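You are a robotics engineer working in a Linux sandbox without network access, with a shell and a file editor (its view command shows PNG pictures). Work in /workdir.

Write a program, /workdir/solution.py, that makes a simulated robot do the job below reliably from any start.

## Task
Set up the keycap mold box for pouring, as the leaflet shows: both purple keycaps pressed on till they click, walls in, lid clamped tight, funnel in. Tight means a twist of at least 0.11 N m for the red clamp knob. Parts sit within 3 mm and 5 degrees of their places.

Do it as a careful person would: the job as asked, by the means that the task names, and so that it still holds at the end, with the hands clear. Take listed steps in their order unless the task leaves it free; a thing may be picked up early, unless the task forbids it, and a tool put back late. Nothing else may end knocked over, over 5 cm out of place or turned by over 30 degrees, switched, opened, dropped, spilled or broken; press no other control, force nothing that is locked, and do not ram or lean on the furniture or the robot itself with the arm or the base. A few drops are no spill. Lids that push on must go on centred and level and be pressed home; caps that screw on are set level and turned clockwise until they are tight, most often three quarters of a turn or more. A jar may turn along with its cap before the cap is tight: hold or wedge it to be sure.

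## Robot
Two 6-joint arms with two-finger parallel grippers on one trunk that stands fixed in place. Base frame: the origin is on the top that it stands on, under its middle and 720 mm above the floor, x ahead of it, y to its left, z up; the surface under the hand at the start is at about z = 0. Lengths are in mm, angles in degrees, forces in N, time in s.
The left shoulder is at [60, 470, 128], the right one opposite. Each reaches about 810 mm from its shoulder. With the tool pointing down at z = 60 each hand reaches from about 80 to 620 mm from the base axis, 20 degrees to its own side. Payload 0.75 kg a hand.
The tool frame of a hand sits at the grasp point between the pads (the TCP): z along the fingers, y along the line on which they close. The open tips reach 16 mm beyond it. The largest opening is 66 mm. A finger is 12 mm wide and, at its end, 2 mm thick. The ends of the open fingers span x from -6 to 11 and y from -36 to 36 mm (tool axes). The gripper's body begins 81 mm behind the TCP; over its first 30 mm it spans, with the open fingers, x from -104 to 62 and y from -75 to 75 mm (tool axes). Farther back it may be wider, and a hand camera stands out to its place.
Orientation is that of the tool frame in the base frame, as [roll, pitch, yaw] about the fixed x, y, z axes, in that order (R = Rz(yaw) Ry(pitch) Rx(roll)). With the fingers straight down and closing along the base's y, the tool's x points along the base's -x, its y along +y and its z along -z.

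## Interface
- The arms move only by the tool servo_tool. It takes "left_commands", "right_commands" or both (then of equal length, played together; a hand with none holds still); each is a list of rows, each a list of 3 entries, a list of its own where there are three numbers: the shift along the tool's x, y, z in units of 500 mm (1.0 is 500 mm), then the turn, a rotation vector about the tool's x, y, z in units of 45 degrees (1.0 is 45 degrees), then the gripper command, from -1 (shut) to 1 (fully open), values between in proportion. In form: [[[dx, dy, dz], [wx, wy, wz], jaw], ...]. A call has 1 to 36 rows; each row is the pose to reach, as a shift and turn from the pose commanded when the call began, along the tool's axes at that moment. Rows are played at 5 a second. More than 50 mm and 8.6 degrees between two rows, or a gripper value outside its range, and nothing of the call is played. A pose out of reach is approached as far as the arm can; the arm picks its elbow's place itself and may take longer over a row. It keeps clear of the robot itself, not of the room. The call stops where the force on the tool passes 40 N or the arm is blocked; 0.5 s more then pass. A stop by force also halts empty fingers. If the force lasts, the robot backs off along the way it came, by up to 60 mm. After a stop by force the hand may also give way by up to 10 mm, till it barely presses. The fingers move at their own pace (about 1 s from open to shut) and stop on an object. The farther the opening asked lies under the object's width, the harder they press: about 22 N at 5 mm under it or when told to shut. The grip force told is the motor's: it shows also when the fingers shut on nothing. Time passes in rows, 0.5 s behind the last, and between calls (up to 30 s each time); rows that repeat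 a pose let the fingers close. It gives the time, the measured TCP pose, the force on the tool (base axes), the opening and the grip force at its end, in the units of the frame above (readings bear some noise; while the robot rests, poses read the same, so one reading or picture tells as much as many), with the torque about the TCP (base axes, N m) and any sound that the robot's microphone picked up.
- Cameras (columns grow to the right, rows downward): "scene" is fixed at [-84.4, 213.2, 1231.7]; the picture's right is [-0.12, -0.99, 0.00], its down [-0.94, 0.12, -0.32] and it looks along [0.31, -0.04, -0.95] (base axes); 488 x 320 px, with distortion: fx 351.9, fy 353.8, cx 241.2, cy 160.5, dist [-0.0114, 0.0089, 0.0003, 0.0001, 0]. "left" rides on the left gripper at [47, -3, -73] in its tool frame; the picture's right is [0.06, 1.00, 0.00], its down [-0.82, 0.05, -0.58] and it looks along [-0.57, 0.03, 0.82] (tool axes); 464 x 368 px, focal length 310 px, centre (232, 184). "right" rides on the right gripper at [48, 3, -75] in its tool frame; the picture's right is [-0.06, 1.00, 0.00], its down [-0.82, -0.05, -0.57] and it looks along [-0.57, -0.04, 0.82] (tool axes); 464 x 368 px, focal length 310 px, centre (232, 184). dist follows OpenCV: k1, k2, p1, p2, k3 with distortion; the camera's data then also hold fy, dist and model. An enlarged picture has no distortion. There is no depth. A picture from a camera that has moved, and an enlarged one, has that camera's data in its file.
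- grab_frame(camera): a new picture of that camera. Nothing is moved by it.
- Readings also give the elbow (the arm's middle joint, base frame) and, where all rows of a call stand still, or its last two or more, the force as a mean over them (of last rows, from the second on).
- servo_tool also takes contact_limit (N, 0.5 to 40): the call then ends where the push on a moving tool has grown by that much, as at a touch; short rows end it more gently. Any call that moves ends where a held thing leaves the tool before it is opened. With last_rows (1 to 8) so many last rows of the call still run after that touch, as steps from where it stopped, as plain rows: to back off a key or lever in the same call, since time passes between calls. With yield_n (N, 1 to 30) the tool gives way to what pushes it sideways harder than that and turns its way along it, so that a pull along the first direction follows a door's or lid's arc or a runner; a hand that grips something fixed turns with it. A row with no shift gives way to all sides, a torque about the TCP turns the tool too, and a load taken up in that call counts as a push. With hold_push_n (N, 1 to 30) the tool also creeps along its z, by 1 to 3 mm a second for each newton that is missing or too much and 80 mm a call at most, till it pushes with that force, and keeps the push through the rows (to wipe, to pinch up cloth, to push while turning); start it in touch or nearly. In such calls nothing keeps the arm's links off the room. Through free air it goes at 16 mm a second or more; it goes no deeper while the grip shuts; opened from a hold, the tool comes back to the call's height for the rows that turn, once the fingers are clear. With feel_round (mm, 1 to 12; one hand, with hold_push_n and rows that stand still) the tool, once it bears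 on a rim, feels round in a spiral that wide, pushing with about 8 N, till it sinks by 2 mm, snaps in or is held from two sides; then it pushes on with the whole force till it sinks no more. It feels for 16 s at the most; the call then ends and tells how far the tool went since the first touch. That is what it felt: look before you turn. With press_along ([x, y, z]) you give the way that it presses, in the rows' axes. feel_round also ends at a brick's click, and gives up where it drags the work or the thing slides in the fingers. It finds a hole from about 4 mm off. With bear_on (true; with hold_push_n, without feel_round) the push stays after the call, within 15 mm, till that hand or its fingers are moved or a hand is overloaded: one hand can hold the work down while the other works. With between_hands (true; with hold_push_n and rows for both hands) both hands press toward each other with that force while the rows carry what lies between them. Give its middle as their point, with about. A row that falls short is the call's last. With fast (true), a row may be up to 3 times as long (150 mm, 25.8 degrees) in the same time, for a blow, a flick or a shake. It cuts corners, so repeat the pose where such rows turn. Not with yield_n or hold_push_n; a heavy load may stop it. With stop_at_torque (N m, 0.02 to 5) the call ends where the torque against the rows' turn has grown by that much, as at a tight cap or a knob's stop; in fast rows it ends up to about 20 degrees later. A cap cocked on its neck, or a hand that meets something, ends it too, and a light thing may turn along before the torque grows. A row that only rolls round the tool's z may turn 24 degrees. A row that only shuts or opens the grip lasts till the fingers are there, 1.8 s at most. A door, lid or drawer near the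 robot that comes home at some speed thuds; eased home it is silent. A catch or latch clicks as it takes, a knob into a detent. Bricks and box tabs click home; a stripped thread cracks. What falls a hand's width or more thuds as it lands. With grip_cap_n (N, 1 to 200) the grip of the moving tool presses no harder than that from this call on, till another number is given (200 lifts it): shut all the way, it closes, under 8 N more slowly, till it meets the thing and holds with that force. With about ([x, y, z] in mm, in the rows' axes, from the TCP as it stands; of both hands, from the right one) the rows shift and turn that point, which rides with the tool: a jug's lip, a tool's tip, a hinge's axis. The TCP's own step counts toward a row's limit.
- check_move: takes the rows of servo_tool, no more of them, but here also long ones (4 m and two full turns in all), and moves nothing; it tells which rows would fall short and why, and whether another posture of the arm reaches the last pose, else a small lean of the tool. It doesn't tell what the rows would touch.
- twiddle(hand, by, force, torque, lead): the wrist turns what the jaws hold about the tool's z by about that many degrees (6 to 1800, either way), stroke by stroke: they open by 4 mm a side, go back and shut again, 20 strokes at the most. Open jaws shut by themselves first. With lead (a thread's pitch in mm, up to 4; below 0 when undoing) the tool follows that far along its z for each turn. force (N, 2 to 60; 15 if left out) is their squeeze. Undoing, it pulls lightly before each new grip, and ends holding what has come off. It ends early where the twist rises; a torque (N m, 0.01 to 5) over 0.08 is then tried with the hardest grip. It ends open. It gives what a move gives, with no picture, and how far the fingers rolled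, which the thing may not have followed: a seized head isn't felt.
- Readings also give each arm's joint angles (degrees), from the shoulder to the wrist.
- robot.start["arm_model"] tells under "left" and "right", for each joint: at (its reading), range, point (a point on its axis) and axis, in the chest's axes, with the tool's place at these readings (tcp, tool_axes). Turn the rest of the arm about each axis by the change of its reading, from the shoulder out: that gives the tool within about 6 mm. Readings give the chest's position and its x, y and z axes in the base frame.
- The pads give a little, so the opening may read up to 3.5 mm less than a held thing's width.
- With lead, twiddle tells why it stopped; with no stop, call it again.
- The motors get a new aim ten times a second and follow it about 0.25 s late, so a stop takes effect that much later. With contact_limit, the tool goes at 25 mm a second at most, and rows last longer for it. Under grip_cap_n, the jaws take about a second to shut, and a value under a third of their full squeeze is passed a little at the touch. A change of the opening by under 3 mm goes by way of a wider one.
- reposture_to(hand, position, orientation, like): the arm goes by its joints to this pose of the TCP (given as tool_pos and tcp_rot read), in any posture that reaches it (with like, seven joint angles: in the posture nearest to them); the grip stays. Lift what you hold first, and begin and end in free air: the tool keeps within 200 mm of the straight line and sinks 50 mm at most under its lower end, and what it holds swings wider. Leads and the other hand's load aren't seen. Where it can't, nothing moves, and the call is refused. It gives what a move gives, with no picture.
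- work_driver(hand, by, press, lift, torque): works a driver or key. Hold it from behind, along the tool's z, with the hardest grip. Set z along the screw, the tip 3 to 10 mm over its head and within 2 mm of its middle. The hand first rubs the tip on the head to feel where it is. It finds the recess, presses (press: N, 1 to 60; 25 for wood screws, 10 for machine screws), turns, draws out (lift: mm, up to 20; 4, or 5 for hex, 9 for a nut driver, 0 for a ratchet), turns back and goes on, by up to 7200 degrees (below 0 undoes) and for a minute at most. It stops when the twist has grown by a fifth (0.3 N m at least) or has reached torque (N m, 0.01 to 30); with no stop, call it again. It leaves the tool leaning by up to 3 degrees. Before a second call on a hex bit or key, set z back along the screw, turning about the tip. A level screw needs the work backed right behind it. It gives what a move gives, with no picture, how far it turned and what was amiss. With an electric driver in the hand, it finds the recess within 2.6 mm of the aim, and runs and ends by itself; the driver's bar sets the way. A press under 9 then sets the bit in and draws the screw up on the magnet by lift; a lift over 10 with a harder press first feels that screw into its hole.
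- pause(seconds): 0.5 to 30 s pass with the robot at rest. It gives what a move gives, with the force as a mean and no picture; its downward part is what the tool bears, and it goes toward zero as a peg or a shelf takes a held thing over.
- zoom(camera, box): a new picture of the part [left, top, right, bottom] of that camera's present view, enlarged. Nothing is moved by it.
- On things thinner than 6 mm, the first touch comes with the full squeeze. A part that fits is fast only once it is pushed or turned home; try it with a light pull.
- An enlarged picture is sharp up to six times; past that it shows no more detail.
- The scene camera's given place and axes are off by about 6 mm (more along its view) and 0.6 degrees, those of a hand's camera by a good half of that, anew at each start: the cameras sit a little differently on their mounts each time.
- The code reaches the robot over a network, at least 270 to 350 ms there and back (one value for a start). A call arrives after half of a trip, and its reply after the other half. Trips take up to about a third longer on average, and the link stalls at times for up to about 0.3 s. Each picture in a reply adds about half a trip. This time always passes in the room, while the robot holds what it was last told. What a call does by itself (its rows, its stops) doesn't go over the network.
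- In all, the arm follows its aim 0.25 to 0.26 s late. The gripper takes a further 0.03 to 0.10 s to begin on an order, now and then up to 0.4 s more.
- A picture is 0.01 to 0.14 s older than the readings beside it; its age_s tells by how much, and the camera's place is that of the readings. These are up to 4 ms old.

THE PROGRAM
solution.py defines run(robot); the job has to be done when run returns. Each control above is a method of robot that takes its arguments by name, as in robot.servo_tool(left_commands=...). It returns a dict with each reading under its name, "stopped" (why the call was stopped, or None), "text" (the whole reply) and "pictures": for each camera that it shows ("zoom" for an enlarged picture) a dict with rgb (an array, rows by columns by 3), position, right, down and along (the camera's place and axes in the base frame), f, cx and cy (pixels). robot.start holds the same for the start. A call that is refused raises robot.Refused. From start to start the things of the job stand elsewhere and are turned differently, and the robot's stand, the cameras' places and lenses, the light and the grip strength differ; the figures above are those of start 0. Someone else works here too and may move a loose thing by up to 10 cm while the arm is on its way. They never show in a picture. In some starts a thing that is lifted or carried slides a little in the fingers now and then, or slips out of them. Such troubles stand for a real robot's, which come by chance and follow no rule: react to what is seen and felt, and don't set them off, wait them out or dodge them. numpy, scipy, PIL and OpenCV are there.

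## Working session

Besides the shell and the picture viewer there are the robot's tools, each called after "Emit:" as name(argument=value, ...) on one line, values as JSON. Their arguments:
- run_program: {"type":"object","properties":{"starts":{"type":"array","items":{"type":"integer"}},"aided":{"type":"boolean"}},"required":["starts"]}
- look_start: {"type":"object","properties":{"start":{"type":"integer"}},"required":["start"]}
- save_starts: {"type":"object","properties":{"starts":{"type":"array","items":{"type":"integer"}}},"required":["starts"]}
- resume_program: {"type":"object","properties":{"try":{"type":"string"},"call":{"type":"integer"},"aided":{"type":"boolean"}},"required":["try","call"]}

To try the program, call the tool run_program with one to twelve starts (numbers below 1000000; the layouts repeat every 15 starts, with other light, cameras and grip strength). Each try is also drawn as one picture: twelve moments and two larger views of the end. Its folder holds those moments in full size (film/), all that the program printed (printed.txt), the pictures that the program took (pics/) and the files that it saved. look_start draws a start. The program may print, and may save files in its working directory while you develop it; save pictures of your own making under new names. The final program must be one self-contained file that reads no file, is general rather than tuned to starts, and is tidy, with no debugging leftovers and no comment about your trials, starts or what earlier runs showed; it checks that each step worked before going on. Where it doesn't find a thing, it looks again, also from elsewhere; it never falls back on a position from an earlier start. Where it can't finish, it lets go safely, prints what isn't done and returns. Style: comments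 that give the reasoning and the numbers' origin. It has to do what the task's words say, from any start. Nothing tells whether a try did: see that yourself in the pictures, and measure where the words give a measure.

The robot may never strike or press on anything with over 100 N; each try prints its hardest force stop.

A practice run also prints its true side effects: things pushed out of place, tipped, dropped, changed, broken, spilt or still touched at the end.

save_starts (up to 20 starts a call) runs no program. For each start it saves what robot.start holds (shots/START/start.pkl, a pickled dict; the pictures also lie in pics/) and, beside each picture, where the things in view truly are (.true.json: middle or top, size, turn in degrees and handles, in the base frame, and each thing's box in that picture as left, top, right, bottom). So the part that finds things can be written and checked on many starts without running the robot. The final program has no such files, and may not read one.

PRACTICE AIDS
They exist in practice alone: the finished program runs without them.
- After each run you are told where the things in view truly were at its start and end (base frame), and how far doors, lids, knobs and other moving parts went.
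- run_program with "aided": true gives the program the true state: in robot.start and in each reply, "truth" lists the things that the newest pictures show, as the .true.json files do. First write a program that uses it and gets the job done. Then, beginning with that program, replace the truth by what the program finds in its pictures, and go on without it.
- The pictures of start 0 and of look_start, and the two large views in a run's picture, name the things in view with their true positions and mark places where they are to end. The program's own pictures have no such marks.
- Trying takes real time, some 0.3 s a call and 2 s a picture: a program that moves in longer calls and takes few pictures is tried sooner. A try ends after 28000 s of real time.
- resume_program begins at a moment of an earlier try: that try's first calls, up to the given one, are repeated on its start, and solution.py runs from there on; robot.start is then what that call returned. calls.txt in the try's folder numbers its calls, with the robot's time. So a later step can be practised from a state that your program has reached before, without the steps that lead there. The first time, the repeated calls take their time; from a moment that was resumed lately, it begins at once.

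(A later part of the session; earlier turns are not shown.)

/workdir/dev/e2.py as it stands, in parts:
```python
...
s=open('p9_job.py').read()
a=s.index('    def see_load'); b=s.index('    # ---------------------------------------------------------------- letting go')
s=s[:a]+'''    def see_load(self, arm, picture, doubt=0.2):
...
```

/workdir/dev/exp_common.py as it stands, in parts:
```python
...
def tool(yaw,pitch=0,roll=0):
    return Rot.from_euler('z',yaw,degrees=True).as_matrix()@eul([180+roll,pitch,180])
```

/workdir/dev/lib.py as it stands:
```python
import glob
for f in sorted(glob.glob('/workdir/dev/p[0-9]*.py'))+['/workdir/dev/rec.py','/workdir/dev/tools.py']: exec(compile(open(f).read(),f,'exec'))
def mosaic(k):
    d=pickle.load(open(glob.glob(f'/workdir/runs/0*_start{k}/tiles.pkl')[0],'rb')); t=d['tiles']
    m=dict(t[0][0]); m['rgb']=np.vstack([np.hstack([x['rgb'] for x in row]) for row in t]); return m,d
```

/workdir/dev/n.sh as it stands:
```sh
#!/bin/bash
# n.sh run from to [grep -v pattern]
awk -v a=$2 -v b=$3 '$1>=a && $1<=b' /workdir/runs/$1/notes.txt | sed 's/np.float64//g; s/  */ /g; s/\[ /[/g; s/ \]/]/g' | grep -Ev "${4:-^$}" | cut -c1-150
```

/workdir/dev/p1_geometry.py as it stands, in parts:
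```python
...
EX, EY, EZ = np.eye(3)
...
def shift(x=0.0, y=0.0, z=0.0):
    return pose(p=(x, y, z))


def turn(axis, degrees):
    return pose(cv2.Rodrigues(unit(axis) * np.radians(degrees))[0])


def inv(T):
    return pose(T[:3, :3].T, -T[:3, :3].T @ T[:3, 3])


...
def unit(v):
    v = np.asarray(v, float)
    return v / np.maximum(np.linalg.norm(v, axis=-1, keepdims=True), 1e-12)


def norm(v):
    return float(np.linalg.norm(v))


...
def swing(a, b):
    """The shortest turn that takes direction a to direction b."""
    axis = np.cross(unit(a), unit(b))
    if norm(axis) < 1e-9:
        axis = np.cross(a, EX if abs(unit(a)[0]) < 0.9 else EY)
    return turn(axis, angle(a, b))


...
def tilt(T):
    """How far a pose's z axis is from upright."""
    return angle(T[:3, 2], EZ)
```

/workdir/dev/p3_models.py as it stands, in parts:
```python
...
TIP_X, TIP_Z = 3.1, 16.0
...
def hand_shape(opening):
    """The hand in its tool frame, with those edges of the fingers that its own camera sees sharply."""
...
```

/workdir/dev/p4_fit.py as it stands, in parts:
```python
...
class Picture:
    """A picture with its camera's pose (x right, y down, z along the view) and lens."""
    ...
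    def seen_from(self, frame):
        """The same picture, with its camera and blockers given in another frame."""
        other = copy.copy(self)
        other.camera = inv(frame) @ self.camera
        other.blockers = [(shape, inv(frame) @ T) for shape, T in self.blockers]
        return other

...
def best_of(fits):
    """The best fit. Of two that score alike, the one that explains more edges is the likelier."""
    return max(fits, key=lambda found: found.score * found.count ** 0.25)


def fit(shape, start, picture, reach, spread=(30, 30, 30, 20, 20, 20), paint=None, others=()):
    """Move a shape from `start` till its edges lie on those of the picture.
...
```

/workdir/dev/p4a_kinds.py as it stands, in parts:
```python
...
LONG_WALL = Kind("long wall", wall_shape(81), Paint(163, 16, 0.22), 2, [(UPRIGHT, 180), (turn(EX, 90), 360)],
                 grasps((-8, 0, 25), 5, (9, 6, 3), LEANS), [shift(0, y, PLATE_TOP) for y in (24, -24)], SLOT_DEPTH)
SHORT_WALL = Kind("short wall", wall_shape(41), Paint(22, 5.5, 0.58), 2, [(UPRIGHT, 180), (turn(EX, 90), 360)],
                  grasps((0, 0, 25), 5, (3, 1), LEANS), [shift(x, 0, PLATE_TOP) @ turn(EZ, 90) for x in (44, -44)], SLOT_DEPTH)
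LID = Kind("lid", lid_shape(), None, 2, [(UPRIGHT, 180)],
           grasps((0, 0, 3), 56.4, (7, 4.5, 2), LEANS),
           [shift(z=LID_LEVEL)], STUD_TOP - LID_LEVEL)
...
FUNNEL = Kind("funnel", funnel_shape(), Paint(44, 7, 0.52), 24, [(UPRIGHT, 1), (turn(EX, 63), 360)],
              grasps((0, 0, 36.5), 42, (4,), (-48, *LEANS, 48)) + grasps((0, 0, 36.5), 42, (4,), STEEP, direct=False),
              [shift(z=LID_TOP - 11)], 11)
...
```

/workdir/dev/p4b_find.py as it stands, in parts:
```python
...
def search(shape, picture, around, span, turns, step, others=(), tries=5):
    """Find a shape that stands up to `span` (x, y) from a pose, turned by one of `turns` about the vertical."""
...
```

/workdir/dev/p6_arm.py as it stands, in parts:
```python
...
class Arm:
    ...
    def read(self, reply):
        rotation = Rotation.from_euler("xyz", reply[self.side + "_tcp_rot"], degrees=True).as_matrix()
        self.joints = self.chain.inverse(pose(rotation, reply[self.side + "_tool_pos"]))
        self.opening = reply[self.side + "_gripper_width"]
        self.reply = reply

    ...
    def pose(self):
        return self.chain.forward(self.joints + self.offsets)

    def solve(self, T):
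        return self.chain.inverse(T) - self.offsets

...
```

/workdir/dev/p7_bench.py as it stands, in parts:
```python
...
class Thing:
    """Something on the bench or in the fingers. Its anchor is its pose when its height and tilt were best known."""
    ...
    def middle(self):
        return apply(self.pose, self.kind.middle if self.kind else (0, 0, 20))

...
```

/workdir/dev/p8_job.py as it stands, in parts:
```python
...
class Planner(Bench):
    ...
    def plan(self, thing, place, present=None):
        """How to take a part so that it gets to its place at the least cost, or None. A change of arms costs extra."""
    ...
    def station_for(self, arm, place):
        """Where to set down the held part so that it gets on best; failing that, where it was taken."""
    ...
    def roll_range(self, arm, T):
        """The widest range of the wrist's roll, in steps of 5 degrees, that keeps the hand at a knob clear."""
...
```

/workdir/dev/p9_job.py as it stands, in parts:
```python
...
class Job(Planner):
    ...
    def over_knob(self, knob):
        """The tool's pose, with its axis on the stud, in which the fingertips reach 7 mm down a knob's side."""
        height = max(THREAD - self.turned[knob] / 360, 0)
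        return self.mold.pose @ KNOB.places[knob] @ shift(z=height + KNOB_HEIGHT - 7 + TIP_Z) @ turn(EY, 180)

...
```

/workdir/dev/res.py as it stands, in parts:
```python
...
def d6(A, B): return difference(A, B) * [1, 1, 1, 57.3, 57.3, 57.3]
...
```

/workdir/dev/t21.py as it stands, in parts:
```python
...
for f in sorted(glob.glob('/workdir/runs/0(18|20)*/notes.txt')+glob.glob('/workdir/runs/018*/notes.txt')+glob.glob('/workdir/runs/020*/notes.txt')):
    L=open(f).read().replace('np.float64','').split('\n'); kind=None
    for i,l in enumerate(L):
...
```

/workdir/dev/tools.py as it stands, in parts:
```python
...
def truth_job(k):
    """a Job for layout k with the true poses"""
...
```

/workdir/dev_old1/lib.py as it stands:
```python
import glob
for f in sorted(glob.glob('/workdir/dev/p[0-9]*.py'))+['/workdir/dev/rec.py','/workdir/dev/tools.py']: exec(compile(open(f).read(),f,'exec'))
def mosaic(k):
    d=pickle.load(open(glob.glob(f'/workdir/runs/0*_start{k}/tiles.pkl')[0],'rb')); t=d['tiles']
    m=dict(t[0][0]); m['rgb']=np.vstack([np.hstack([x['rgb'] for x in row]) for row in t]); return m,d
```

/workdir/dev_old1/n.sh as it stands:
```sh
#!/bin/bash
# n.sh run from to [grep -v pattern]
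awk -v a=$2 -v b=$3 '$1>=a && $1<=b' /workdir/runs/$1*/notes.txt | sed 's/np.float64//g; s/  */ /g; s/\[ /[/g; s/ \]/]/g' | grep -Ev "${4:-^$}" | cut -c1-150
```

```bash
cd /workdir/dev; cat > t40.py <<'E'
exec(open('/workdir/dev/lib.py').read())
import re
for run in sys.argv[1:]:
    L=open(f'/workdir/runs/{run}/notes.txt').read().split('\n'); prev=None; want=False
    for i,l in enumerate(L):
        if 'RESULT' in l: want=True; res=l
        m=re.search(r'(v\d+) held',l)
        if not m: continue
        d=pickle.load(open(f'/workdir/runs/{run}/{m[1]}.pkl','rb')); tool=d['tool']
        if want:
            want=False; tr=re.search(r'tilt (\d+)',L[i+1]); tr=int(tr[1]) if tr else -1
            pic=Picture(d['pic']); pic.blockers=[(hand_shape(4),tool)]
            plumb=swing(tool[:3,2],-EZ)@tool; view=pic.seen_from(plumb); held=inv(plumb)@tool@prev; pads=inv(plumb)@tool@shift(TIP_X,0,TIP_Z-5); doubt=.4
            out=[]
            for sag in np.arange(-17.5,18,3.5):
                fs=[fit(LONG_WALL.shape,shift(z=by)@pads@turn(EY,sag)@inv(pads)@held,view,3,(doubt,doubt,1,doubt,doubt+1,2*doubt),LONG_WALL.paint) for by in (-3,0,2.5)]
                out.append(best_of(fs))
            b=best_of(out)
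            print(m[1],'true',tr,'found',round(tilt(plumb@b.pose),1),'before',round(tilt(tool@prev),1),' '.join(f'{o.score*100:.0f}' for o in out), d6(b.pose,held).round(1),flush=True)
        prev=inv(tool)@d['items'][0]
E
time (OMP_NUM_THREADS=1 python3 t40.py 023_start102 023_start106 > /tmp/a.txt & OMP_NUM_THREADS=1 python3 t40.py 023_start109 > /tmp/b.txt; wait); cat /tmp/a.txt /tmp/b.txt | sed 's/  */ /g'
```

```text
v025 true 1 found 1.2 before 1.5 60 64 66 74 78 82 76 72 58 55 54 [ 0.1 -0. -0.2 0. 0.3 0. ]
v032 true 1 found 1.7 before 1.7 63 59 66 75 81 82 77 73 56 55 54 [0. 0. 0.1 0. 0. 0. ]
v041 true 7 found 5.8 before 1.5 55 58 43 44 47 71 75 83 79 73 62 [ 2.3 0. 1.1 -0. 7.3 0.1]
v051 true 1 found 1.5 before 1.7 62 64 66 65 77 82 77 75 56 61 58 [ 0. 0. 0.1 0. 0.2 -0. ]
v058 true 1 found 1.8 before 1.8 62 62 63 64 76 82 76 66 55 57 51 [ 0. 0. 0.1 0. 0. -0.1]
v063 true 1 found 1.5 before 1.9 60 64 65 65 78 82 77 70 57 60 54 [ 0.2 -0. -0. 0. 0.4 -0.1]
v078 true 1 found 1.6 before 1.8 60 65 66 66 81 83 77 74 56 57 55 [ 0.1 -0. 0.1 0. 0.2 -0. ]
v085 true 1 found 1.7 before 1.5 64 65 69 65 80 83 78 72 64 59 52 [-0.1 -0. 0.2 0. -0.2 -0.2]
v092 true 2 found 2.2 before 1.7 60 62 67 63 81 82 78 67 52 55 51 [-0.2 0. 0.1 0. -0.5 -0.2]
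v097 true 1 found 1.7 before 1.2 59 64 67 76 82 83 77 68 67 60 56 [-0.1 0. -0. 0. -0.4 0.1]
v102 true 1 found 1.6 before 1.6 61 67 67 77 81 84 77 68 61 54 49 [-0.1 -0. 0.2 0. -0. -0.1]
v107 true 7 found 6.7 before 1.3 72 78 79 79 82 64 64 62 59 58 51 [-1.7 -0. -2.1 0. -5.4 0. ]
v121 true 17 found 17.3 before 1.5 82 82 81 70 67 68 62 57 55 53 50 [ -5. -0. -4.3 -0. -15.8 0. ]
v133 true 1 found 1.5 before 1.6 60 62 65 63 78 81 76 72 60 55 48 [ 0. -0. -0. 0. 0.1 -0.1]
v138 true 1 found 1.7 before 1.6 62 61 65 60 80 82 77 74 64 63 55 [ 0. -0. -0.3 -0. -0.1 0.1]
v147 true 7 found 7.0 before 1.7 72 80 79 81 82 73 61 56 59 56 54 [-1.6 0. -1.8 0. -5.4 -0.1]
v159 true 9 found 13.4 before 1.7 80 80 80 82 79 70 63 62 57 54 54 [ -5. -0. 0.3 0. -11.9 0.1]
v173 true 5 found 5.1 before 1.8 65 68 79 80 83 83 74 59 62 58 54 [-1.2 -0. -0.7 0. -3.3 -0.2]
v185 true 14 found 15.6 before 1.5 78 81 79 72 69 64 63 59 55 54 54 [ -4.6 0. -2.6 0. -14.3 -0.1]
v195 true 9 found 15.8 before 1.6 79 77 77 79 78 67 63 61 57 54 51 [ -6.2 0. 0.9 0. -14.3 0.1]
v205 true 6 found 6.3 before 1.7 68 77 79 77 83 75 67 60 56 52 50 [-1.5 -0. -1.7 0. -4.7 -0. ]
v215 true 1 found 1.5 before 1.8 56 63 64 71 75 82 75 72 65 59 54 [ 0.1 -0. -0.1 0. 0.3 -0. ]
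v224 true 8 found 7.8 before 2.0 72 76 77 77 78 64 61 59 57 54 50 [-1.8 -0. -1.8 0. -5.8 -0.1]
v246 true 6 found 6.3 before 1.6 67 75 77 76 82 76 69 55 50 50 49 [-1.4 -0. -1.4 0. -4.7 0. ]
v264 true 2 found 1.7 before 1.8 55 62 64 63 74 79 72 66 59 56 55 [ 0.1 -0. -0.2 0. 0.1 -0. ]
v269 true 1 found 1.9 before 1.7 59 58 64 64 79 82 76 72 66 63 58 [-0.1 0. 0.3 0. -0.1 0. ]
v278 true 2 found 2.0 before 2.1 61 60 61 62 74 82 76 66 57 54 54 [ 0.1 0. -0.2 0. 0.1 -0.1]
v285 true 1 found 1.7 before 1.8 58 62 64 64 76 82 77 67 63 61 60 [0. 0. 0.4 0. 0.1 0. ]
v029 true 1 found 0.6 before 0.2 47 53 61 72 85 93 91 86 65 61 64 [ 0.3 -0. -0.3 -0. 0.7 0. ]
v038 true 1 found 0.7 before 0.5 48 54 52 72 78 93 88 78 67 61 65 [ 0.3 -0. -0.2 -0. 0.7 -0.1]
v043 true 2 found 2.3 before 0.3 48 50 54 69 72 91 91 87 70 64 66 [ 0.8 -0. -0.1 -0. 2.1 0. ]
v052 true 1 found 0.3 before 0.5 49 49 55 73 86 94 88 81 72 66 65 [ 0.1 -0. -0.1 -0. 0.2 0. ]
v061 true 9 found 8.1 before 0.4 33 38 42 43 49 83 85 93 92 85 77 [ 3. 0.1 0.6 -0.1 8.1 -0.1]
v073 true 1 found 0.3 before 0.3 51 54 59 73 86 92 90 86 73 64 66 [ 0. -0. -0. -0. 0.1 0. ]
v078 true 0 found 0.3 before 0.1 50 54 58 74 87 92 92 83 68 61 67 [ 0.1 -0. -0.3 -0. 0.2 0. ]
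v083 true 0 found 0.0 before 0.1 50 56 57 72 88 92 92 86 72 62 67 [-0. -0.1 -0. -0. 0.1 0.1]
v092 true 0 found 0.2 before 0.3 49 53 57 74 87 91 86 78 72 67 65 [ 0.1 -0. -0.3 -0. 0.2 0. ]
v101 true 1 found 0.6 before 0.7 47 56 58 74 87 92 87 78 66 66 64 [ 0.1 -0. -0.3 -0. 0.2 0. ]
v110 true 1 found 0.6 before 0.5 50 52 56 57 86 93 87 80 74 68 66 [ 0. -0. 2.3 0. -0.1 -0. ]
v130 true 1 found 0.9 before 0.9 52 57 61 74 86 92 87 80 63 66 68 [-0. -0. 0.1 -0. -0. 0. ]
v135 true 10 found 15.6 before 0.2 89 88 88 90 85 78 68 65 62 59 59 [ -6.6 0.1 0.1 0.1 -15.3 0.3]
v026 true 5 found 4.7 before 0.5 73 80 78 77 85 72 63 70 65 60 58 [-1.6 -0. -1. -0. -4.4 0. ]
v037 true 5 found 4.3 before 0.6 67 76 76 75 84 76 66 68 64 58 54 [-1.5 -0. -1.4 -0. -4.2 -0.1]
v049 true 10 found 13.4 before 0.3 82 83 83 82 80 69 62 62 57 56 53 [ -5.2 0.1 -0.3 0. -13.2 0. ]
v061 true 7 found 5.9 before 0.4 68 81 79 82 85 76 59 58 58 58 55 [-1.7 -0. -1.7 -0. -5.5 0.1]
v072 true 0 found 0.3 before 0.2 60 60 63 77 74 85 81 68 64 62 58 [ 0.1 0. -0.2 0. 0.2 0. ]
v077 true 6 found 9.4 before 0.4 71 80 81 79 80 68 63 65 63 58 55 [-3.8 0.1 0.1 0. -9.3 -0.1]
v088 true 0 found 0.3 before 0.2 60 62 60 76 79 85 81 67 63 59 55 [ 0.1 0. -0.1 0. 0.1 -0.1]
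v095 true 1 found 0.5 before 0.5 65 66 67 76 82 87 80 71 68 66 60 [ 0.1 0. 0.1 0. 0.2 -0.1]
v100 true 0 found 0.2 before 0.2 58 59 59 76 77 85 80 67 65 61 58 [ 0.1 0. 0. 0. 0.2 -0. ]
v109 true 1 found 1.1 before 0.9 51 69 54 65 86 88 83 73 68 61 60 [-0.3 0. 0.6 0. -0.4 -0. ]
v116 true 1 found 0.9 before 0.6 50 65 58 66 77 85 76 71 65 60 59 [-0.2 0. 0.2 0. -0.4 -0.1]
v123 true 0 found 0.9 before 0.8 56 62 66 65 81 85 82 72 70 63 58 [-0.2 0. 0.5 0. -0.2 -0.1]
v128 true 0 found 0.4 before 0.4 57 61 56 63 76 85 80 74 69 60 56 [-0.1 0. 0.4 0. -0.1 -0. ]
v133 true 0 found 0.4 before 0.4 51 65 58 64 74 85 82 73 68 62 58 [ 0. 0. 0.2 0. 0. -0.1]
v138 true 2 found 1.9 before 0.5 60 63 54 60 68 85 85 70 71 64 60 [ 0.7 0. 0.4 -0. 1.8 -0. ]
v143 true 1 found 1.0 before 0.8 52 44 50 66 88 89 83 76 71 60 59 [-0.3 0. 0.7 0. -0.2 0. ]
v148 true 16 found 16.5 before 0.6 36 29 31 32 38 49 60 69 79 82 82 [ 8.1 -0. -0.9 -0. 16.6 0.2]
v162 true 9 found 9.1 before 0.7 31 29 50 49 59 68 76 82 83 70 61 [ 3.2 0. -0. -0.1 9.1 -0.1]
v172 true 1 found 0.6 before 0.4 42 43 56 75 80 85 84 71 66 57 54 [-0.1 0. 0.4 -0. 0.5 -0.1]
v179 true 1 found 1.0 before 0.8 39 45 59 75 86 86 82 73 67 60 57 [-0.6 0. 0.5 -0. -0.3 -0. ]
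v184 true 1 found 0.6 before 0.5 37 41 57 74 85 86 83 75 64 62 57 [-0.2 -0. 0.2 0. -0.2 -0. ]
v193 true 1 found 0.4 before 0.4 34 37 51 72 81 85 78 71 64 61 57 [-0. 0. -0.1 -0. 0.2 -0.1]
v198 true 0 found 0.5 before 0.5 35 41 68 74 83 85 83 74 65 61 58 [-0.2 0. 0.1 -0. -0.4 -0. ]
v205 true 1 found 0.5 before 0.5 39 43 53 72 85 87 83 75 66 60 57 [-0.2 -0. 0.3 0. -0.2 -0. ]
v210 true 1 found 0.9 before 0.9 37 40 69 76 82 86 82 76 66 61 57 [-0.1 0. 0.1 -0. -0.2 -0.2]
v215 true 1 found 1.0 before 1.0 38 42 52 74 84 87 82 75 66 62 56 [-0.1 -0. 0.1 -0. -0.2 0.1]
v220 true 0 found 0.7 before 0.6 36 41 68 71 83 85 81 72 66 60 55 [-0.2 -0. 0.1 -0. -0.4 0.1]
v227 true 1 found 1.2 before 1.2 39 37 55 72 85 86 82 73 63 61 56 [-0.2 0. 0.2 -0.1 -0.2 -0. ]
v232 true 1 found 0.7 before 0.8 39 38 55 72 80 85 81 76 67 60 57 [-0.1 0. 0.2 -0.1 0. -0.2]
v241 true 1 found 0.8 before 0.8 36 43 51 72 85 86 82 74 66 61 57 [-0.2 -0. 0.2 0.1 -0.1 -0.1]
v248 true 0 found 0.3 before 0.3 35 41 66 73 80 86 83 74 66 61 58 [-0. 0. -0.2 -0. 0. -0. ]
v257 true 1 found 0.7 before 0.8 39 35 50 71 82 83 81 72 63 61 56 [-0.1 -0. 0.3 -0. -0.1 0.1]
real	1m9.455s
user	1m55.341s
sys	0m0.720s
```

```bash
cd /workdir; f(){ sed 's/np.float64//g; s/  */ /g; s/\[ /[/g; s/ \]/]/g' runs/$1/notes.txt | awk -v a=$2 -v b=$3 '$1>=a && $1<=b' | awk '/ down /{printf "%s/%s %s %s %s %s | ", $3,$4,substr($5,1,1),$6,$7,$10} /TRUE rel/{for(i=1;i<=NF;i++) if($i=="tilt"){printf "t%s | ", $(i+1); break}} END{print ""}'; }; f 021_start0 160 175; f 021_start5 212 232; f 022_start105 205 220; f 022_start106 510 525;  f 022_start109 163 180; f 022_start109 234 255; f 022_start109 304 318; f 022_start103 183 190; grep -n "RESULT.* 190 " runs/023_start103/notes.txt | cut -c1-60
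```

```text
31.0/0.0 F [0.37 32.06] 3.7] | 29.0/0.0 F [0.4 29.95] 4.2] | 27.0/0.0 F [0.6 27.75] 3.1] | 25.0/0.0 F [0.54 25.96] 3.5] | 23.0/0.0 F [1.1 23.66] 4.4] | 20.0/0.0 F [1.27 20.86] 4.2] | 15.0/0.0 F [1.07 18.08] 6.3] | 10.0/0.0 T [0.89 13.08] 8.5] | t4 | 10.0/2.5 F [0.38 6.85] 0.1] | t2 | 5.0/0.0 F [0.39 6.26] 6.0] | 0.0/0.0 F [0.33 1.96] 6.4] | -5.0/0.0 T [0.33 -2.53] 7.1] | t2 | 
31.0/0.0 F [1.45 32.36] 4.3] | 29.0/0.0 F [1.28 30.18] 4.5] | 27.0/0.0 F [1.23 28.16] 4.3] | 25.0/0.0 F [1.13 26.36] 4.0] | 23.0/0.0 F [1.2 24.4] 3.8] | 20.0/0.0 F [1.65 21.11] 4.5] | 15.0/0.0 T [1.65 17.99] 8.8] | t9 | 15.0/2.5 F [1.56 15.7] 3.5] | t9 | 10.0/0.0 T [1.38 14.9] 15.1] | t9 | 10.0/2.5 F [0.92 9.42] 3.5] | t7 | 5.0/0.0 T [1.03 7.27] 10.7] | t7 | 5.0/2.5 F [0.72 4.57] 1.4] | t7 | 0.0/0.0 T [1.01 2.23] 10.0] | t7 | 0.0/2.5 F [0.68 -1.08] 0.2] | t6 | -5.0/0.0 F [1.08 -3.77] 7.7] | -8.77/0.0 T [1.13 -6.05] 13.8] | t6 | 
31.0/0.0 F [1.04 30.65] 4.1] | 29.0/0.0 F [1.01 29.35] 7.3] | 27.0/0.0 F [0.89 29.26] 7.3] | 25.0/0.0 F [0.34 24.77] 1.9] | 23.0/0.0 F [0.52 23.06] 4.0] | 20.0/0.0 F [0.75 20.07] 3.1] | 15.0/0.0 F [0.7 14.88] 3.5] | 10.0/0.0 F [0.67 10.38] 4.2] | 5.0/0.0 F [0.72 6.69] 5.3] | 0.0/0.0 T [0.53 2.9] 7.6] | t2 | 0.0/2.5 F [1.06 -2.6] 2.2] | t0 | -5.0/0.0 F [0.98 -2.8] 9.7] | -7.8/0.0 T [0.91 -2.79] 15.4] | t0 | 
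31.0/0.0 F [2.09 30.77] 8.1] | 29.0/0.0 F [1.36 30.28] 9.3] | 27.0/0.0 T [0.69 29.99] 10.8] | t2 | 27.0/2.5 F [1.89 25.01] 1.2] | t2 | 25.0/0.0 F [1.93 24.81] 4.0] | 23.0/0.0 F [2.06 24.32] 4.5] | 20.0/0.0 F [1.85 21.24] 4.7] | 15.0/0.0 F [2.17 15.87] 4.5] | 10.0/0.0 F [2.21 11.5] 5.3] | 5.0/0.0 F [2.04 5.92] 6.2] | 0.0/0.0 F [1.56 2.04] 7.8] | -5.0/0.0 T [1.84 -1.64] 13.4] | t0 | 
31.0/0.0 F [1.22 30.34] 4.0] | 29.0/0.0 F [1.43 28.35] 4.0] | 27.0/0.0 F [1.59 25.86] 3.1] | 25.0/0.0 F [1.12 24.36] 3.5] | 23.0/0.0 F [0.75 23.47] 8.3] | 20.0/0.0 F [0.98 22.28] 9.6] | 15.0/0.0 T [1.82 17.4] 10.2] | t17 | 15.0/2.5 F [2.27 12.84] 4.3] | t22 | 10.0/0.0 T [2.09 12.44] 12.0] | t22 | 10.0/2.5 F [1.49 8.75] 6.1] | t26 | 5.0/0.0 T [1.44 8.54] 14.8] | t26 | 5.0/2.5 T [1.25 8.54] 13.5] | t26 | t26 | t25 | 
31.0/0.0 F [0.77 32.24] 7.8] | 29.0/0.0 F [1.43 29.76] 6.1] | 27.0/0.0 F [1.62 28.66] 9.2] | 25.0/0.0 T [1.66 28.07] 9.8] | t9 | 25.0/2.5 F [2.14 24.19] 6.0] | t13 | 23.0/0.0 F [2.11 23.89] 9.6] | 20.0/0.0 T [2.4 22.79] 9.2] | t14 | 20.0/2.5 F [2.33 19.31] 3.4] | t18 | 15.0/0.0 T [2.22 18.81] 12.9] | t19 | 15.0/2.5 F [1.36 17.02] 8.4] | t21 | 10.0/0.0 T [1.02 16.31] 15.8] | t22 | 10.0/2.5 F [0.81 12.33] 12.4] | t26 | 5.0/0.0 T [1.03 12.23] 20.0] | t26 | 5.0/2.5 T [1.23 12.22] 19.6] | t26 | t26 | t25 | 
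31.0/0.0 F [1.2 31.69] 5.6] | 29.0/0.0 F [1.46 31.1] 9.3] | 27.0/0.0 F [1.99 26.81] 4.6] | 25.0/0.0 F [1.74 25.12] 4.1] | 23.0/0.0 F [1.68 22.43] 4.3] | 20.0/0.0 F [1.83 20.14] 5.5] | 15.0/0.0 F [1.86 14.46] 4.9] | 10.0/0.0 F [1.98 9.58] 5.5] | 5.0/0.0 F [1.89 4.4] 4.6] | 0.0/0.0 F [1.73 0.31] 8.7] | -5.0/0.0 T [1.51 -0.18] 17.6] | t0 | 
31.0/0.0 F [2.26 32.61] 6.6] | 29.0/0.0 T [2.19 32.51] 8.6] | t6 | 29.0/2.5 T [2.66 32.38] 8.7] | t6 | t6 | t1 | 
1161:931 RESULT old 190 [-0.41  0.35] circles 0 h 23.83 tilt
1245:995 RESULT big 190 [-2.   -0.19] circles 2 h 26.01 tilt
1315:1049 RESULT comp 190 [-2.32  0.28] circles 0 h 26.78 ti
1397:1109 RESULT half 190 [-2.49  0.54] circles 0 h 26.89 ti
```

```bash
cd /workdir; for r in 023_start106 023_start102 023_start103; do echo $r; sed 's/np.float64//g; s/  */ /g; s/\[ /[/g; s/ \]/]/g' runs/$r/notes.txt | awk '/RESULT/{t=$(NF-1)} /station/{s=$0} /set down/{d=$5; getline; print "tilt",t,"|",s,"| at",d,"|",$3,$4,$5,$7} / pick /{getline; print "      then",$3,$4,$5,$7} /TROUBLE/{if(!n++)print}' | tail -14; done
```

```text
023_start106
      then [277.0, 374.0, 24.0] 0
tilt 8 | 187 station [275.71 375.78 6.86] 0.1 True | at 4 | [281.0, 374.0, 34.0] 0
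203 TROUBLE no grasp takes the long wall to its place
      then [333.0, 374.0, 24.0] 0
tilt 4 | 343 station [330.92 375.93 6.9] 0.1 True | at -6 | [333.0, 374.0, 24.0] 0
      then [333.0, 373.0, 24.0] 0
tilt 10 | 432 station [331.58 375.17 7.05] 0.09 True | at 6 | [336.0, 373.0, 34.0] 0
023_start102
tilt 9 | 555 station [287.05 267.54 7.18] 0.01 True | at -2 | [288.0, 266.0, 24.0] 1
      then [288.0, 266.0, 24.0] 0
tilt 5 | 617 station [287.25 266.4 7.04] 0.01 True | at -2 | [289.0, 266.0, 24.0] 0
      then [289.0, 265.0, 24.0] 0
tilt 13 | 673 station [287.29 265.64 6.99] 0.0 True | at -2 | [289.0, 263.0, 27.0] 5
      then [288.0, 262.0, 24.0] 0
tilt 9 | 722 station [287.49 262.53 6.99] 0.01 True | at 0 | [289.0, 262.0, 24.0] 0
      then [289.0, 262.0, 24.0] 0
tilt 6 | 771 station [288.07 262.64 7.15] 0.04 True | at -2 | [289.0, 261.0, 24.0] 0
      then [289.0, 261.0, 24.0] 0
tilt 8 | 848 station [288.21 261.62 7.16] 0.04 True | at 6 | [292.0, 261.0, 34.0] 0
      then [345.0, 272.0, 24.0] 0
tilt 6 | 918 station [343.37 272.48 7.34] 0.07 True | at -2 | [345.0, 272.0, 25.0] 1
      then [345.0, 272.0, 24.0] 0
023_start103
tilt 6 | 1393 station [287.37 100.55 7.] 0.0 False | at -4 | [294.0, 100.0, 24.0] 0
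      then [294.0, 100.0, 24.0] 0
tilt 6 | 1454 station [287.37 100.55 7.] 0.0 False | at -4 | [294.0, 99.0, 24.0] 0
      then [294.0, 99.0, 24.0] 0
tilt 6 | 1511 station [287.37 100.55 7.] 0.0 False | at -4 | [294.0, 101.0, 25.0] 2
      then [294.0, 100.0, 24.0] 0
tilt 6 | 1566 station [287.37 100.55 7.] 0.0 False | at -4 | [295.0, 99.0, 24.0] 0
      then [295.0, 99.0, 24.0] 0
tilt 6 | 1621 station [287.37 100.55 7.] 0.0 False | at -4 | [293.0, 101.0, 24.0] 0
      then [293.0, 101.0, 24.0] 0
tilt 6 | 1670 station [287.37 100.55 7.] 0.0 False | at -4 | [292.0, 100.0, 24.0] 0
1690 TROUBLE no grasp takes the long wall to its place
      then [281.0, 369.0, 24.0] 0
tilt 12 | 1724 station [287.37 100.55 7.] 0.0 False | at -4 | [293.0, 101.0, 24.0] 1
```

```bash
cd /workdir/dev; sed -n '/^def truth_job/,/^def [a-z_]*(/p' tools.py | head -30; cat > t41.py <<'E'
exec(open('/workdir/dev/lib.py').read())
for k in map(int,sys.argv[1:]):
    J=truth_job(k); out=[]
    for kind in (LONG_WALL,SHORT_WALL,LID):
        th=[t for t in J.loose if t.kind is kind][0]; J.ways=None; t0=time.time()
        pl=J.plan(th,kind.places[0]); arm=pl.arm; J.loose.remove(th); arm.grasp=pl.grasp; arm.source=th.pose
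        arm.joints=arm.solve(shift(z=50)@J.mold.pose@kind.places[0]@pl.grasp.pose); arm.load=Thing(kind.shape,inv(pl.grasp.pose),kind)
        S=J.station_for(arm,kind.places[0]); st,lv,_=J.ways
        out.append(f"{kind.name[:3]} {'SOURCE' if S is arm.source else S[:2,3].round()} spots {sorted({tuple(int(v) for v in s.middle[:2].round()) for s in st})} {time.time()-t0:.0f}s")
        arm.load=None; J.loose.append(th)
    print(k,*out,sep='\n   ',flush=True)
E
OMP_NUM_THREADS=1 python3 t41.py 12 1 4 0 2 3 5 > /tmp/a.txt & OMP_NUM_THREADS=1 python3 t41.py 6 7 8 9 10 11 13 14 > /tmp/b.txt; wait; cat /tmp/a.txt /tmp/b.txt
```

```text
def truth_job(k):
    """a Job for layout k with the true poses"""
    S=pickle.load(open(f'/workdir/shots/{k}/start.pkl','rb'))
    class R: start=S
    J=Job(R); tr={}
    for f in glob.glob(f'/workdir/shots/{k}/**/*.true.json',recursive=True):
        d=json.load(open(f)); d=d if isinstance(d,list) else [v for v in d.values() if isinstance(v,list)][0]
        for a in d: tr[(a['name'],tuple(a['centre']))]=a
    for a in tr.values():
        n=a['name']; c=a['centre']; 
        if 'leaflet' in n: J.leaflet=Thing(leaflet_shape(),shift(c[0],c[1],0)@turn(EZ,a['yaw']))
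        elif 'board' in n: J.board=Thing(board_shape(),shift(c[0],c[1],0)@turn(EZ,a['yaw']))
        elif 'box base' in n: J.mold=Thing(base_shape(),shift(c[0],c[1],c[2]-33)@turn(EZ,a['yaw']))
        for kind in KINDS:
            if NAMES[kind.name] in n:
                att=turn(EZ,a['yaw'])@(turn(EX,63) if a['tilt']>50 else np.eye(4))
                J.loose.append(Thing(kind.shape,kind.resting(att,np.array([c[0],c[1],a['foot_top_z'][0] if a['tilt']<50 else 7*(c[2]>18)])),kind))
    for a in tr.values():
        if 3<a.get('tilt',0)<50 and J.board is not None:
            for t in J.loose:
                if norm((t.middle-a['centre'])[:2])<3:
                    g=np.array([J.inside_board(t.middle+e)-J.inside_board(t.middle-e) for e in (EX,EY)]+[0]); R=turn(np.cross(g,EZ),a['tilt'])@turn(EZ,a['yaw'])
                    t.pose=shift(*(a['centre']-apply(R,t.kind.middle)))@R
    if J.board is None: w=[t for t in J.loose if t.kind is LONG_WALL]; m=np.mean([t.middle for t in w],0); J.board=Thing(board_shape(),shift(m[0]-32.5,m[1]-230,0)@turn(EZ,-90))
    return J
12
   lon SOURCE spots [(451, -21)] 6s
   sho [217. 147.] spots [(217, 147), (431, -21)] 9s
   lid SOURCE spots [(285, -176), (450, -41)] 17s
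1
   lon SOURCE spots [(452, -16)] 5s
   sho [212. -56.] spots [(112, 144), (212, -56), (212, 304)] 17s
   lid SOURCE spots [(292, -56)] 13s
4
   lon SOURCE spots [(455, 0)] 5s
   sho [455. 100.] spots [(215, 0), (455, 100)] 10s
   lid SOURCE spots [(275, -40), (295, -40)] 23s
0
   lon SOURCE spots [(448, -6), (448, 34)] 9s
   sho [268. 174.] spots [(268, 174), (428, -6)] 6s
   lid SOURCE spots [(448, -6), (448, 34)] 8s
2
   lon [455.  80.] spots [(455, 0), (455, 80)] 6s
   sho [215. -20.] spots [(215, -20), (435, 100)] 8s
   lid SOURCE spots [(275, -40)] 13s
3
   lon [119. 123.] spots [(119, 123), (479, 3)] 12s
   sho [239.  63.] spots [(239, 63), (359, -57)] 12s
   lid SOURCE spots [(299, -197)] 9s
5
   lon [455.  80.] spots [(455, 0), (455, 80)] 9s
   sho [215.   0.] spots [(115, 20), (215, 0)] 12s
   lid SOURCE spots [(295, 0)] 13s
6
   lon [408. 247.] spots [(408, 7), (408, 247)] 11s
   sho [228. 247.] spots [(208, 167), (228, 247), (388, 7)] 13s
   lid SOURCE spots [(248, 27), (248, 67)] 30s
7
   lon [459. 122.] spots [(459, 122), (461, 82), (465, 3)] 12s
   sho [116. 165.] spots [(116, 165), (445, 2)] 9s
   lid SOURCE spots [(327, -45)] 12s
8
   lon SOURCE spots [(455, 0), (455, 40)] 7s
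   sho [295.  80.] spots [(115, 40), (295, 80)] 10s
   lid SOURCE spots [(295, -40)] 13s
9
   lon [464. 120.] spots [(462, -20), (464, 120)] 6s
   sho [443.  80.] spots [(124, 126), (442, 0), (443, 80)] 9s
   lid SOURCE spots [(462, -20), (464, 120)] 10s
10
   lon [255. 120.] spots [(255, 120)] 6s
   sho [315.  80.] spots [(235, 100), (315, 80)] 8s
   lid SOURCE spots [(455, 0)] 6s
11
   lon [313. -34.] spots [(313, -34)] 6s
   sho [293.   6.] spots [(133, 86), (293, 6)] 8s
   lid [ 313. -114.] spots [(313, -174), (313, -114)] 16s
13
   lon [275. 100.] spots [(275, 100), (275, 140)] 14s
   sho [255. 120.] spots [(255, 120), (255, 140), (275, 80)] 13s
   lid SOURCE spots [(295, 0), (295, 120)] 22s
14
   lon [410.  39.] spots [(410, 39), (410, 119)] 7s
   sho [170.  39.] spots [(170, -1), (170, 39)] 12s
   lid SOURCE spots [(230, -1), (230, 19)] 22s
```

```bash
cd /workdir/dev; sed -n '/^def trunk_shape/,/^$/p' p3_models.py; cat > t42.py <<'E'
exec(open('/workdir/dev/lib.py').read())
for k in map(int,sys.argv[1:]):
    J=truth_job(k); J.loose=[t for t in J.loose if t.kind is FUNNEL]; M=J.mold.pose
    for knob in (0,1):
        J.mold.pose=M; p=J.over_knob(knob)[:3,3]; 
        if norm(p[:2])>215: continue
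        out=[]
        for d in (-15,-10,-5,0,10,20,30):
            J.mold.pose=shift(*(unit(p*(1,1,0))*d))@M; T=J.over_knob(knob)
            out.append('/'.join(str(5*len(J.roll_range(a,T))) for a in J.arms))
        print(k,knob,p.round(),*out,flush=True)
E
OMP_NUM_THREADS=1 python3 t42.py 12 1 4 0 2 3 5 > /tmp/a.txt & OMP_NUM_THREADS=1 python3 t42.py 6 7 8 9 10 11 13 14 > /tmp/b.txt; wait; cat /tmp/a.txt /tmp/b.txt; cd ..; dev/n.sh 022_start100 500 1200 | grep -E " knob [01] |stroke|TRUE rel" | awk '/ knob /{print; n=0} /TRUE/{for(i=1;i<=NF;i++) if($i=="base") printf "%s%s%s ", $(i+1),$(i+2),$(i+4)}' | cut -c1-230
```

```text
def trunk_shape():
    """The robot's mast, which leans back, and the feet of its arms, in the base frame."""
    s = Shape()
    s.lathe([(55, 0), (55, 60)])
    s.lathe([(38, 60), (38, 110)])
    s.solid(np.array([apply(turn(EZ, a), (26, 0, 0)) + end
                      for a in range(0, 360, 45) for end in ((0, 0, 90), (-170, 0, 560))]))
    for y in (470, -470):
        s.lathe([(104, 0), (104, 19)], at=(60, y))
        s.lathe([(76, 19), (76, 190)], at=(60, y))
    return s

12 1 [128.  45.  89.] 195/225 200/230 200/230 205/240 325/325 325/325 325/325
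0 0 [174. 105.  90.] 325/0 325/0 325/0 325/0 325/0 325/0 325/0
0 1 [204. -27.  90.] 325/325 325/325 325/325 325/325 325/325 325/325 325/325
3 1 [133. -51.  88.] 230/200 235/200 325/325 325/325 325/325 325/325 325/325
5 0 [133. 104.  87.] 325/0 325/0 325/0 325/0 325/0 325/0 325/0
6 1 [ 95. 148.  88.] 325/0 325/0 325/0 325/0 325/0 325/0 325/0
7 1 [158.  62.  89.] 325/325 325/325 325/325 325/325 325/325 325/325 325/325
8 0 [ 93. 153.  88.] 325/0 325/0 325/0 325/0 325/0 325/0 325/0
10 1 [91.  7. 88.] 45/45 55/55 65/65 70/70 90/90 205/210 210/215
11 0 [123. 168.  87.] 325/0 325/0 325/0 325/0 325/0 325/0 325/0
13 0 [154.  68.  87.] 325/325 325/325 325/325 325/325 325/325 325/325 325/0
[159.0,-2.0,-5.0 506 knob 1 right -110 -65 6.89 [(1849.397097550011), 0]
[159.0,-2.0,-5.0 [159.0,-2.0,-4.0 [158.0,-2.0,-5.0 [158.0,-2.0,-4.0 [158.0,-2.0,-4.0 [157.0,-2.0,-5.0 542 knob 1 right -115 -60 6.33 [(1849.397097550011), (266.7731411472038)]
[157.0,-2.0,-4.0 [156.0,-2.0,-4.0 [155.0,-2.0,-5.0 [155.0,-2.0,-4.0 [154.0,-2.0,-4.0 [153.0,-2.0,-5.0 588 knob 1 right -115 -65 5.61 [(1849.397097550011), (593.4465207520414)]
[152.0,-3.0,-4.0 [151.0,-2.0,-5.0 [151.0,-2.0,-6.0 [151.0,-2.0,-5.0 [150.0,-2.0,-6.0 [150.0,-3.0,-6.0 628 knob 1 right -110 -65 4.81 [(1849.397097550011), (889.2263116861664)]
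[150.0,-3.0,-5.0 [149.0,-3.0,-4.0 [149.0,-3.0,-5.0 [148.0,-3.0,-5.0 [147.0,-3.0,-5.0 [147.0,-3.0,-6.0 674 knob 1 right -105 -70 4.13 [(1849.397097550011), (1155.9631174214096)]
[146.0,-3.0,-5.0 [146.0,-4.0,-5.0 [145.0,-3.0,-5.0 [145.0,-3.0,-5.0 [145.0,-3.0,-5.0 [144.0,-3.0,-6.0 
```

```bash
cd /workdir; python3 - <<'E'
import pickle
L=pickle.load(open('runs/022_start101/log.pkl','rb'))
for e in L[630:645]:
    r=e['r']; t=[(a['name'][:3],a['centre'],a['yaw'],a['tilt']) for a in r.get('truth') or [] if 'base' in a['name'] or ('knob' in a['name'] and a['centre'][1]>236)]
    print(e['n'],r['left_tool_pos'],r['left_tcp_rot'],r['left_wrist_force'],r['left_gripper_width'],t)
L=pickle.load(open('runs/022_start111/log.pkl','rb'))
for e in L:
    if e['r'].get('stopped'): n=e['n']
for e in L[n-5:n+1]:
    r=e['r']; print(e['n'],r.get('left_tool_pos'),r.get('left_wrist_force'))
E
dev/n.sh 022_start101 380 480 "v[0-9]{3}|level|free|leaning|in hand|slid|located" | grep -E "lid|short|TROUB|station|travel" | head -40
```

```text
631 [140.3, 300.5, 87.9] [-177.6, 3.0, -125.9] [-0.5, 2.0, -0.5] 24.4 [('mol', [132.0, 236.0, 37.0], -101.0, 3), ('red', [143.0, 302.0, 68.0], 80.0, 3)]
632 [141.7, 301.2, 87.5] [177.0, -2.6, 64.8] [-0.1, 1.4, 0.2] 23.8 [('mol', [132.0, 235.0, 37.0], -100.0, 3), ('red', [143.0, 302.0, 68.0], -86.0, 3)]
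633 [141.1, 300.6, 87.6] [-178.7, -3.7, -5.0] [0.5, -1.7, 1.2] 24.1 [('mol', [132.0, 236.0, 37.0], -100.0, 2), ('red', [142.0, 302.0, 68.0], -155.0, 3)]
634 [141.0, 300.4, 87.7] [-178.6, -3.7, -5.7] [-1.6, 1.9, -0.9] 37.3 [('mol', [130.0, 237.0, 36.0], -100.0, 4), ('red', [140.0, 304.0, 66.0], -155.0, 4)]
635 [141.6, 300.2, 87.8] [178.1, 3.6, 164.1] [1.3, -2.0, -1.0] 37.3 [('mol', [130.0, 237.0, 36.0], -100.0, 4), ('red', [140.0, 304.0, 66.0], -155.0, 4)]
636 [140.8, 300.2, 87.7] [-177.4, 3.0, -125.6] [0.8, 0.4, -0.4] 37.3 [('mol', [130.0, 237.0, 36.0], -100.0, 4), ('red', [140.0, 304.0, 66.0], -155.0, 4)]
637 [139.5, 300.5, 106.3] [-177.7, 3.1, -125.7] [-0.6, -0.3, -6.0] 37.3 [('mol', [130.0, 237.0, 36.0], -100.0, 4), ('red', [140.0, 304.0, 66.0], -155.0, 4)]
638 [142.1, 298.8, 98.7] [-177.2, 3.0, -125.8] [-0.4, -0.5, 4.3] 37.3 [('mol', [130.0, 237.0, 36.0], -100.0, 4), ('red', [140.0, 304.0, 66.0], -155.0, 4)]
639 [142.9, 299.6, 92.6] [-177.2, 3.1, -125.6] [-0.2, -1.5, 4.3] 37.3 [('mol', [130.0, 237.0, 36.0], -100.0, 4), ('red', [140.0, 304.0, 66.0], -155.0, 4)]
640 [142.1, 301.0, 89.4] [-177.3, 3.0, -125.8] [-3.2, -0.5, 10.5] 37.6 [('mol', [130.0, 237.0, 36.0], -100.0, 5), ('red', [139.0, 305.0, 65.0], -155.0, 5)]
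641 [142.3, 300.8, 89.3] [-177.1, 3.2, -125.9] [-5.7, 11.2, 24.3] 37.8 [('mol', [130.0, 237.0, 36.0], -100.0, 5), ('red', [139.0, 305.0, 65.0], -155.0, 5)]
642 [142.4, 300.6, 89.3] [-177.1, 3.2, -125.9] [-7.2, 10.7, 22.5] 38.0 [('mol', [130.0, 237.0, 36.0], -100.0, 5), ('red', [139.0, 305.0, 65.0], -154.0, 5)]
643 [137.6, 300.9, 90.9] [-178.1, 3.1, -126.2] [0.3, -0.2, 1.5] 23.2 [('mol', [130.0, 237.0, 36.0], -100.0, 4), ('red', [139.0, 304.0, 66.0], -96.0, 4)]
644 [138.4, 301.5, 90.5] [-177.9, 3.5, -126.0] [-0.1, 0.6, 2.0] 29.2 [('mol', [130.0, 237.0, 36.0], -100.0, 5), ('red', [139.0, 305.0, 66.0], -96.0, 5)]
645 [137.8, 303.9, 102.6] [-178.4, 4.2, -125.8] [0.3, -0.7, -4.8] 29.2 [('mol', [130.0, 237.0, 36.0], -100.0, 5), ('red', [139.0, 305.0, 66.0], -96.0, 5)]
657 [89.3, 151.5, 80.9] [0.1, -0.4, -1.5]
658 [90.4, 151.3, 81.3] [0.7, 1.7, 0.0]
659 [90.4, 151.3, 81.3] [0.5, 2.0, 3.3]
660 [90.7, 151.6, 80.5] [0.9, -2.8, 3.5]
661 [89.5, 151.7, 80.5] [-0.8, -0.7, -0.2]
662 [89.5, 151.7, 80.5] [-0.3, 0.4, -0.4]
380 short 0.1 0.51
381 short 0.0 0.5
397 pick lid right 20.0 score 1.0 lean 0.08 tilt 0.08 height 8.39 [-0.1 -0.2 0.3 0.04 -0.03 0.02]
399 short 0.55 1.29
400 short 0.27 0.73
401 short 0.1 1.21
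402 short 0.0 0.4
408 station [266.6 -30.8 7.] 0.0 False
412 short 0.55 0.83
413 short 0.27 0.7
414 short 0.1 1.25
415 short 0.0 0.73
431 pick lid left 3.4 score 1.0 lean 0.03 tilt 0.03 height 0.38 [-0.33 0.12 0.29 -0. -0.01 0.01]
433 short 0.55 1.29
434 short 0.27 1.61
435 short 0.1 0.6
436 short 0.0 0.88
445 short 0.55 2.93
446 short 0.27 0.52
447 short 0.1 0.57
448 short 0.0 0.47
451 short 0.55 2.96
452 short 0.27 1.31
453 short 0.1 1.6
454 short 0.0 0.43
457 short 0.55 5.51
458 short 0.27 0.95
459 short 0.1 0.6
460 short 0.0 0.68
```

```bash
cd /workdir; dev/n.sh 022_start101 330 396 "v[0-9]{3}|level|free|leaning|in hand|slid|located" | grep -E "lid|short|TROUB|station|travel" | tail -22; grep -n "LOWEST\|HIGHEST" dev/p5_chain.py; python3 - <<'E'
import pickle
L=pickle.load(open('runs/022_start101/log.pkl','rb'))
for e in L[345:372]:
    r=e['r']
    if 'right_tool_pos' in r: print(e['n'],r['right_tool_pos'],r['right_joint angles'],r['right_wrist_force'], [s for s in r['text'].split('\n') if 'short' in s or 'reach' in s][:1])
E
```

```text
338 ===== lid
345 pick lid right 6.2 score 0.99 lean 35.99 tilt 0.06 height 8.88 [-0.35 -0.41 0.57 -0. -0.02 -0.01]
347 short 0.55 1.83
348 short 0.27 0.89
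349 short 0.1 0.4
350 short 0.0 0.7
359 short 0.55 29.85
359 TROUBLE something is in the right hand's way
365 short 0.55 3.93
366 short 0.27 4.47
367 short 0.1 2.98
368 short 0.0 1.09
371 short 0.55 6.73
372 short 0.27 12.47
372 TROUBLE something is in the right hand's way
374 station [323.54 -195.12 15.92] 0.06 True
378 short 0.55 1.64
379 short 0.27 1.32
380 short 0.1 0.51
381 short 0.0 0.5
9:LOWEST = np.array([-160, -90, 28, -95, 20, -163])
10:HIGHEST = np.array([160, 64, 168, 95, 116, 163])
346 [319.5, -215.9, 47.5] [27.9, 4.8, 0.0, 130.0, 52.3, 40.9, -104.3] [6.4, 4.3, -3.8] []
347 [322.1, -206.1, 40.8] [29.3, 6.6, 0.0, 129.4, 54.4, 38.9, -105.9] [-5.5, -3.4, 1.8] []
348 [323.2, -200.7, 33.0] [30.1, 8.4, 0.0, 129.0, 55.9, 37.6, -106.9] [-4.8, -3.9, 2.8] []
349 [322.9, -197.0, 28.3] [30.6, 9.5, 0.0, 128.6, 56.6, 37.3, -107.2] [-4.4, -4.7, 2.3] []
350 [322.9, -194.7, 25.9] [31.0, 10.0, 0.0, 128.5, 57.2, 36.9, -107.6] [-4.9, -4.4, 2.7] []
351 [323.8, -194.7, 25.9] [31.0, 10.0, 0.0, 128.5, 57.3, 36.6, -107.6] [1.4, 1.2, -0.3] []
352 [323.7, -194.3, 26.2] [30.9, 10.0, 0.0, 128.6, 58.0, 36.7, -108.4] [1.1, 1.4, -0.5] []
353 [323.1, -195.0, 38.3] [31.0, 8.0, 0.0, 127.8, 54.1, 38.3, -103.9] [1.0, 1.6, -6.7] []
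354 [323.8, -195.3, 88.3] [31.0, 1.2, 0.0, 124.6, 45.5, 44.4, -92.5] [1.4, 0.4, -6.7] []
356 [214.3, 210.0, 100.6] [78.0, 53.1, 0.0, 37.1, -3.5, 52.3, -1.3] [-4.5, -17.5, -1.4] []
358 [123.8, 238.2, 131.7] [87.0, 62.1, 0.0, 14.6, -8.5, 64.2, 7.9] [0.6, -6.9, 0.4] []
359 [127.1, 233.2, 78.6] [86.6, 59.2, 0.0, 29.5, -9.0, 55.2, 9.2] [0.8, 22.6, 2.4] []
360 [127.1, 233.0, 78.6] [86.6, 59.1, 0.0, 29.6, -9.1, 55.1, 9.2] [0.1, 19.5, 2.4] []
361 [127.3, 230.0, 83.9] [86.6, 59.9, 0.0, 26.5, -8.7, 58.8, 8.5] [0.5, 2.0, 1.1] []
362 [219.7, 214.0, 104.4] [77.5, 54.9, 0.0, 33.2, -2.7, 54.0, -1.5] [0.0, 1.1, 2.6] []
364 [123.2, 231.9, 129.7] [86.9, 57.2, 0.0, 24.2, -8.3, 60.5, 8.5] [-1.0, -17.3, -2.2] []
365 [132.4, 233.1, 107.9] [86.2, 59.1, 0.0, 24.4, -8.4, 59.4, 8.9] [-0.2, -15.7, -1.6] []
366 [132.2, 232.7, 91.5] [86.2, 59.2, 0.0, 27.1, -8.5, 57.3, 8.8] [0.0, 8.2, 0.8] []
367 [132.9, 233.2, 90.0] [86.2, 60.3, 0.0, 25.1, -8.6, 58.6, 8.7] [-0.8, -8.3, 1.6] []
368 [132.7, 233.1, 82.8] [86.2, 60.2, 0.0, 26.4, -8.6, 57.5, 8.6] [-0.2, 4.8, 2.1] []
370 [124.5, 233.9, 142.3] [86.7, 59.6, 0.0, 17.5, -7.7, 64.0, 7.9] [0.6, 8.5, -2.4] []
371 [131.2, 233.6, 105.0] [86.2, 60.7, 0.0, 21.5, -8.1, 61.2, 8.3] [-1.2, -11.1, -1.1] []
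372 [131.6, 233.2, 84.0] [86.2, 60.6, 0.0, 25.5, -8.4, 58.2, 8.9] [1.6, 15.5, 1.5] []
```

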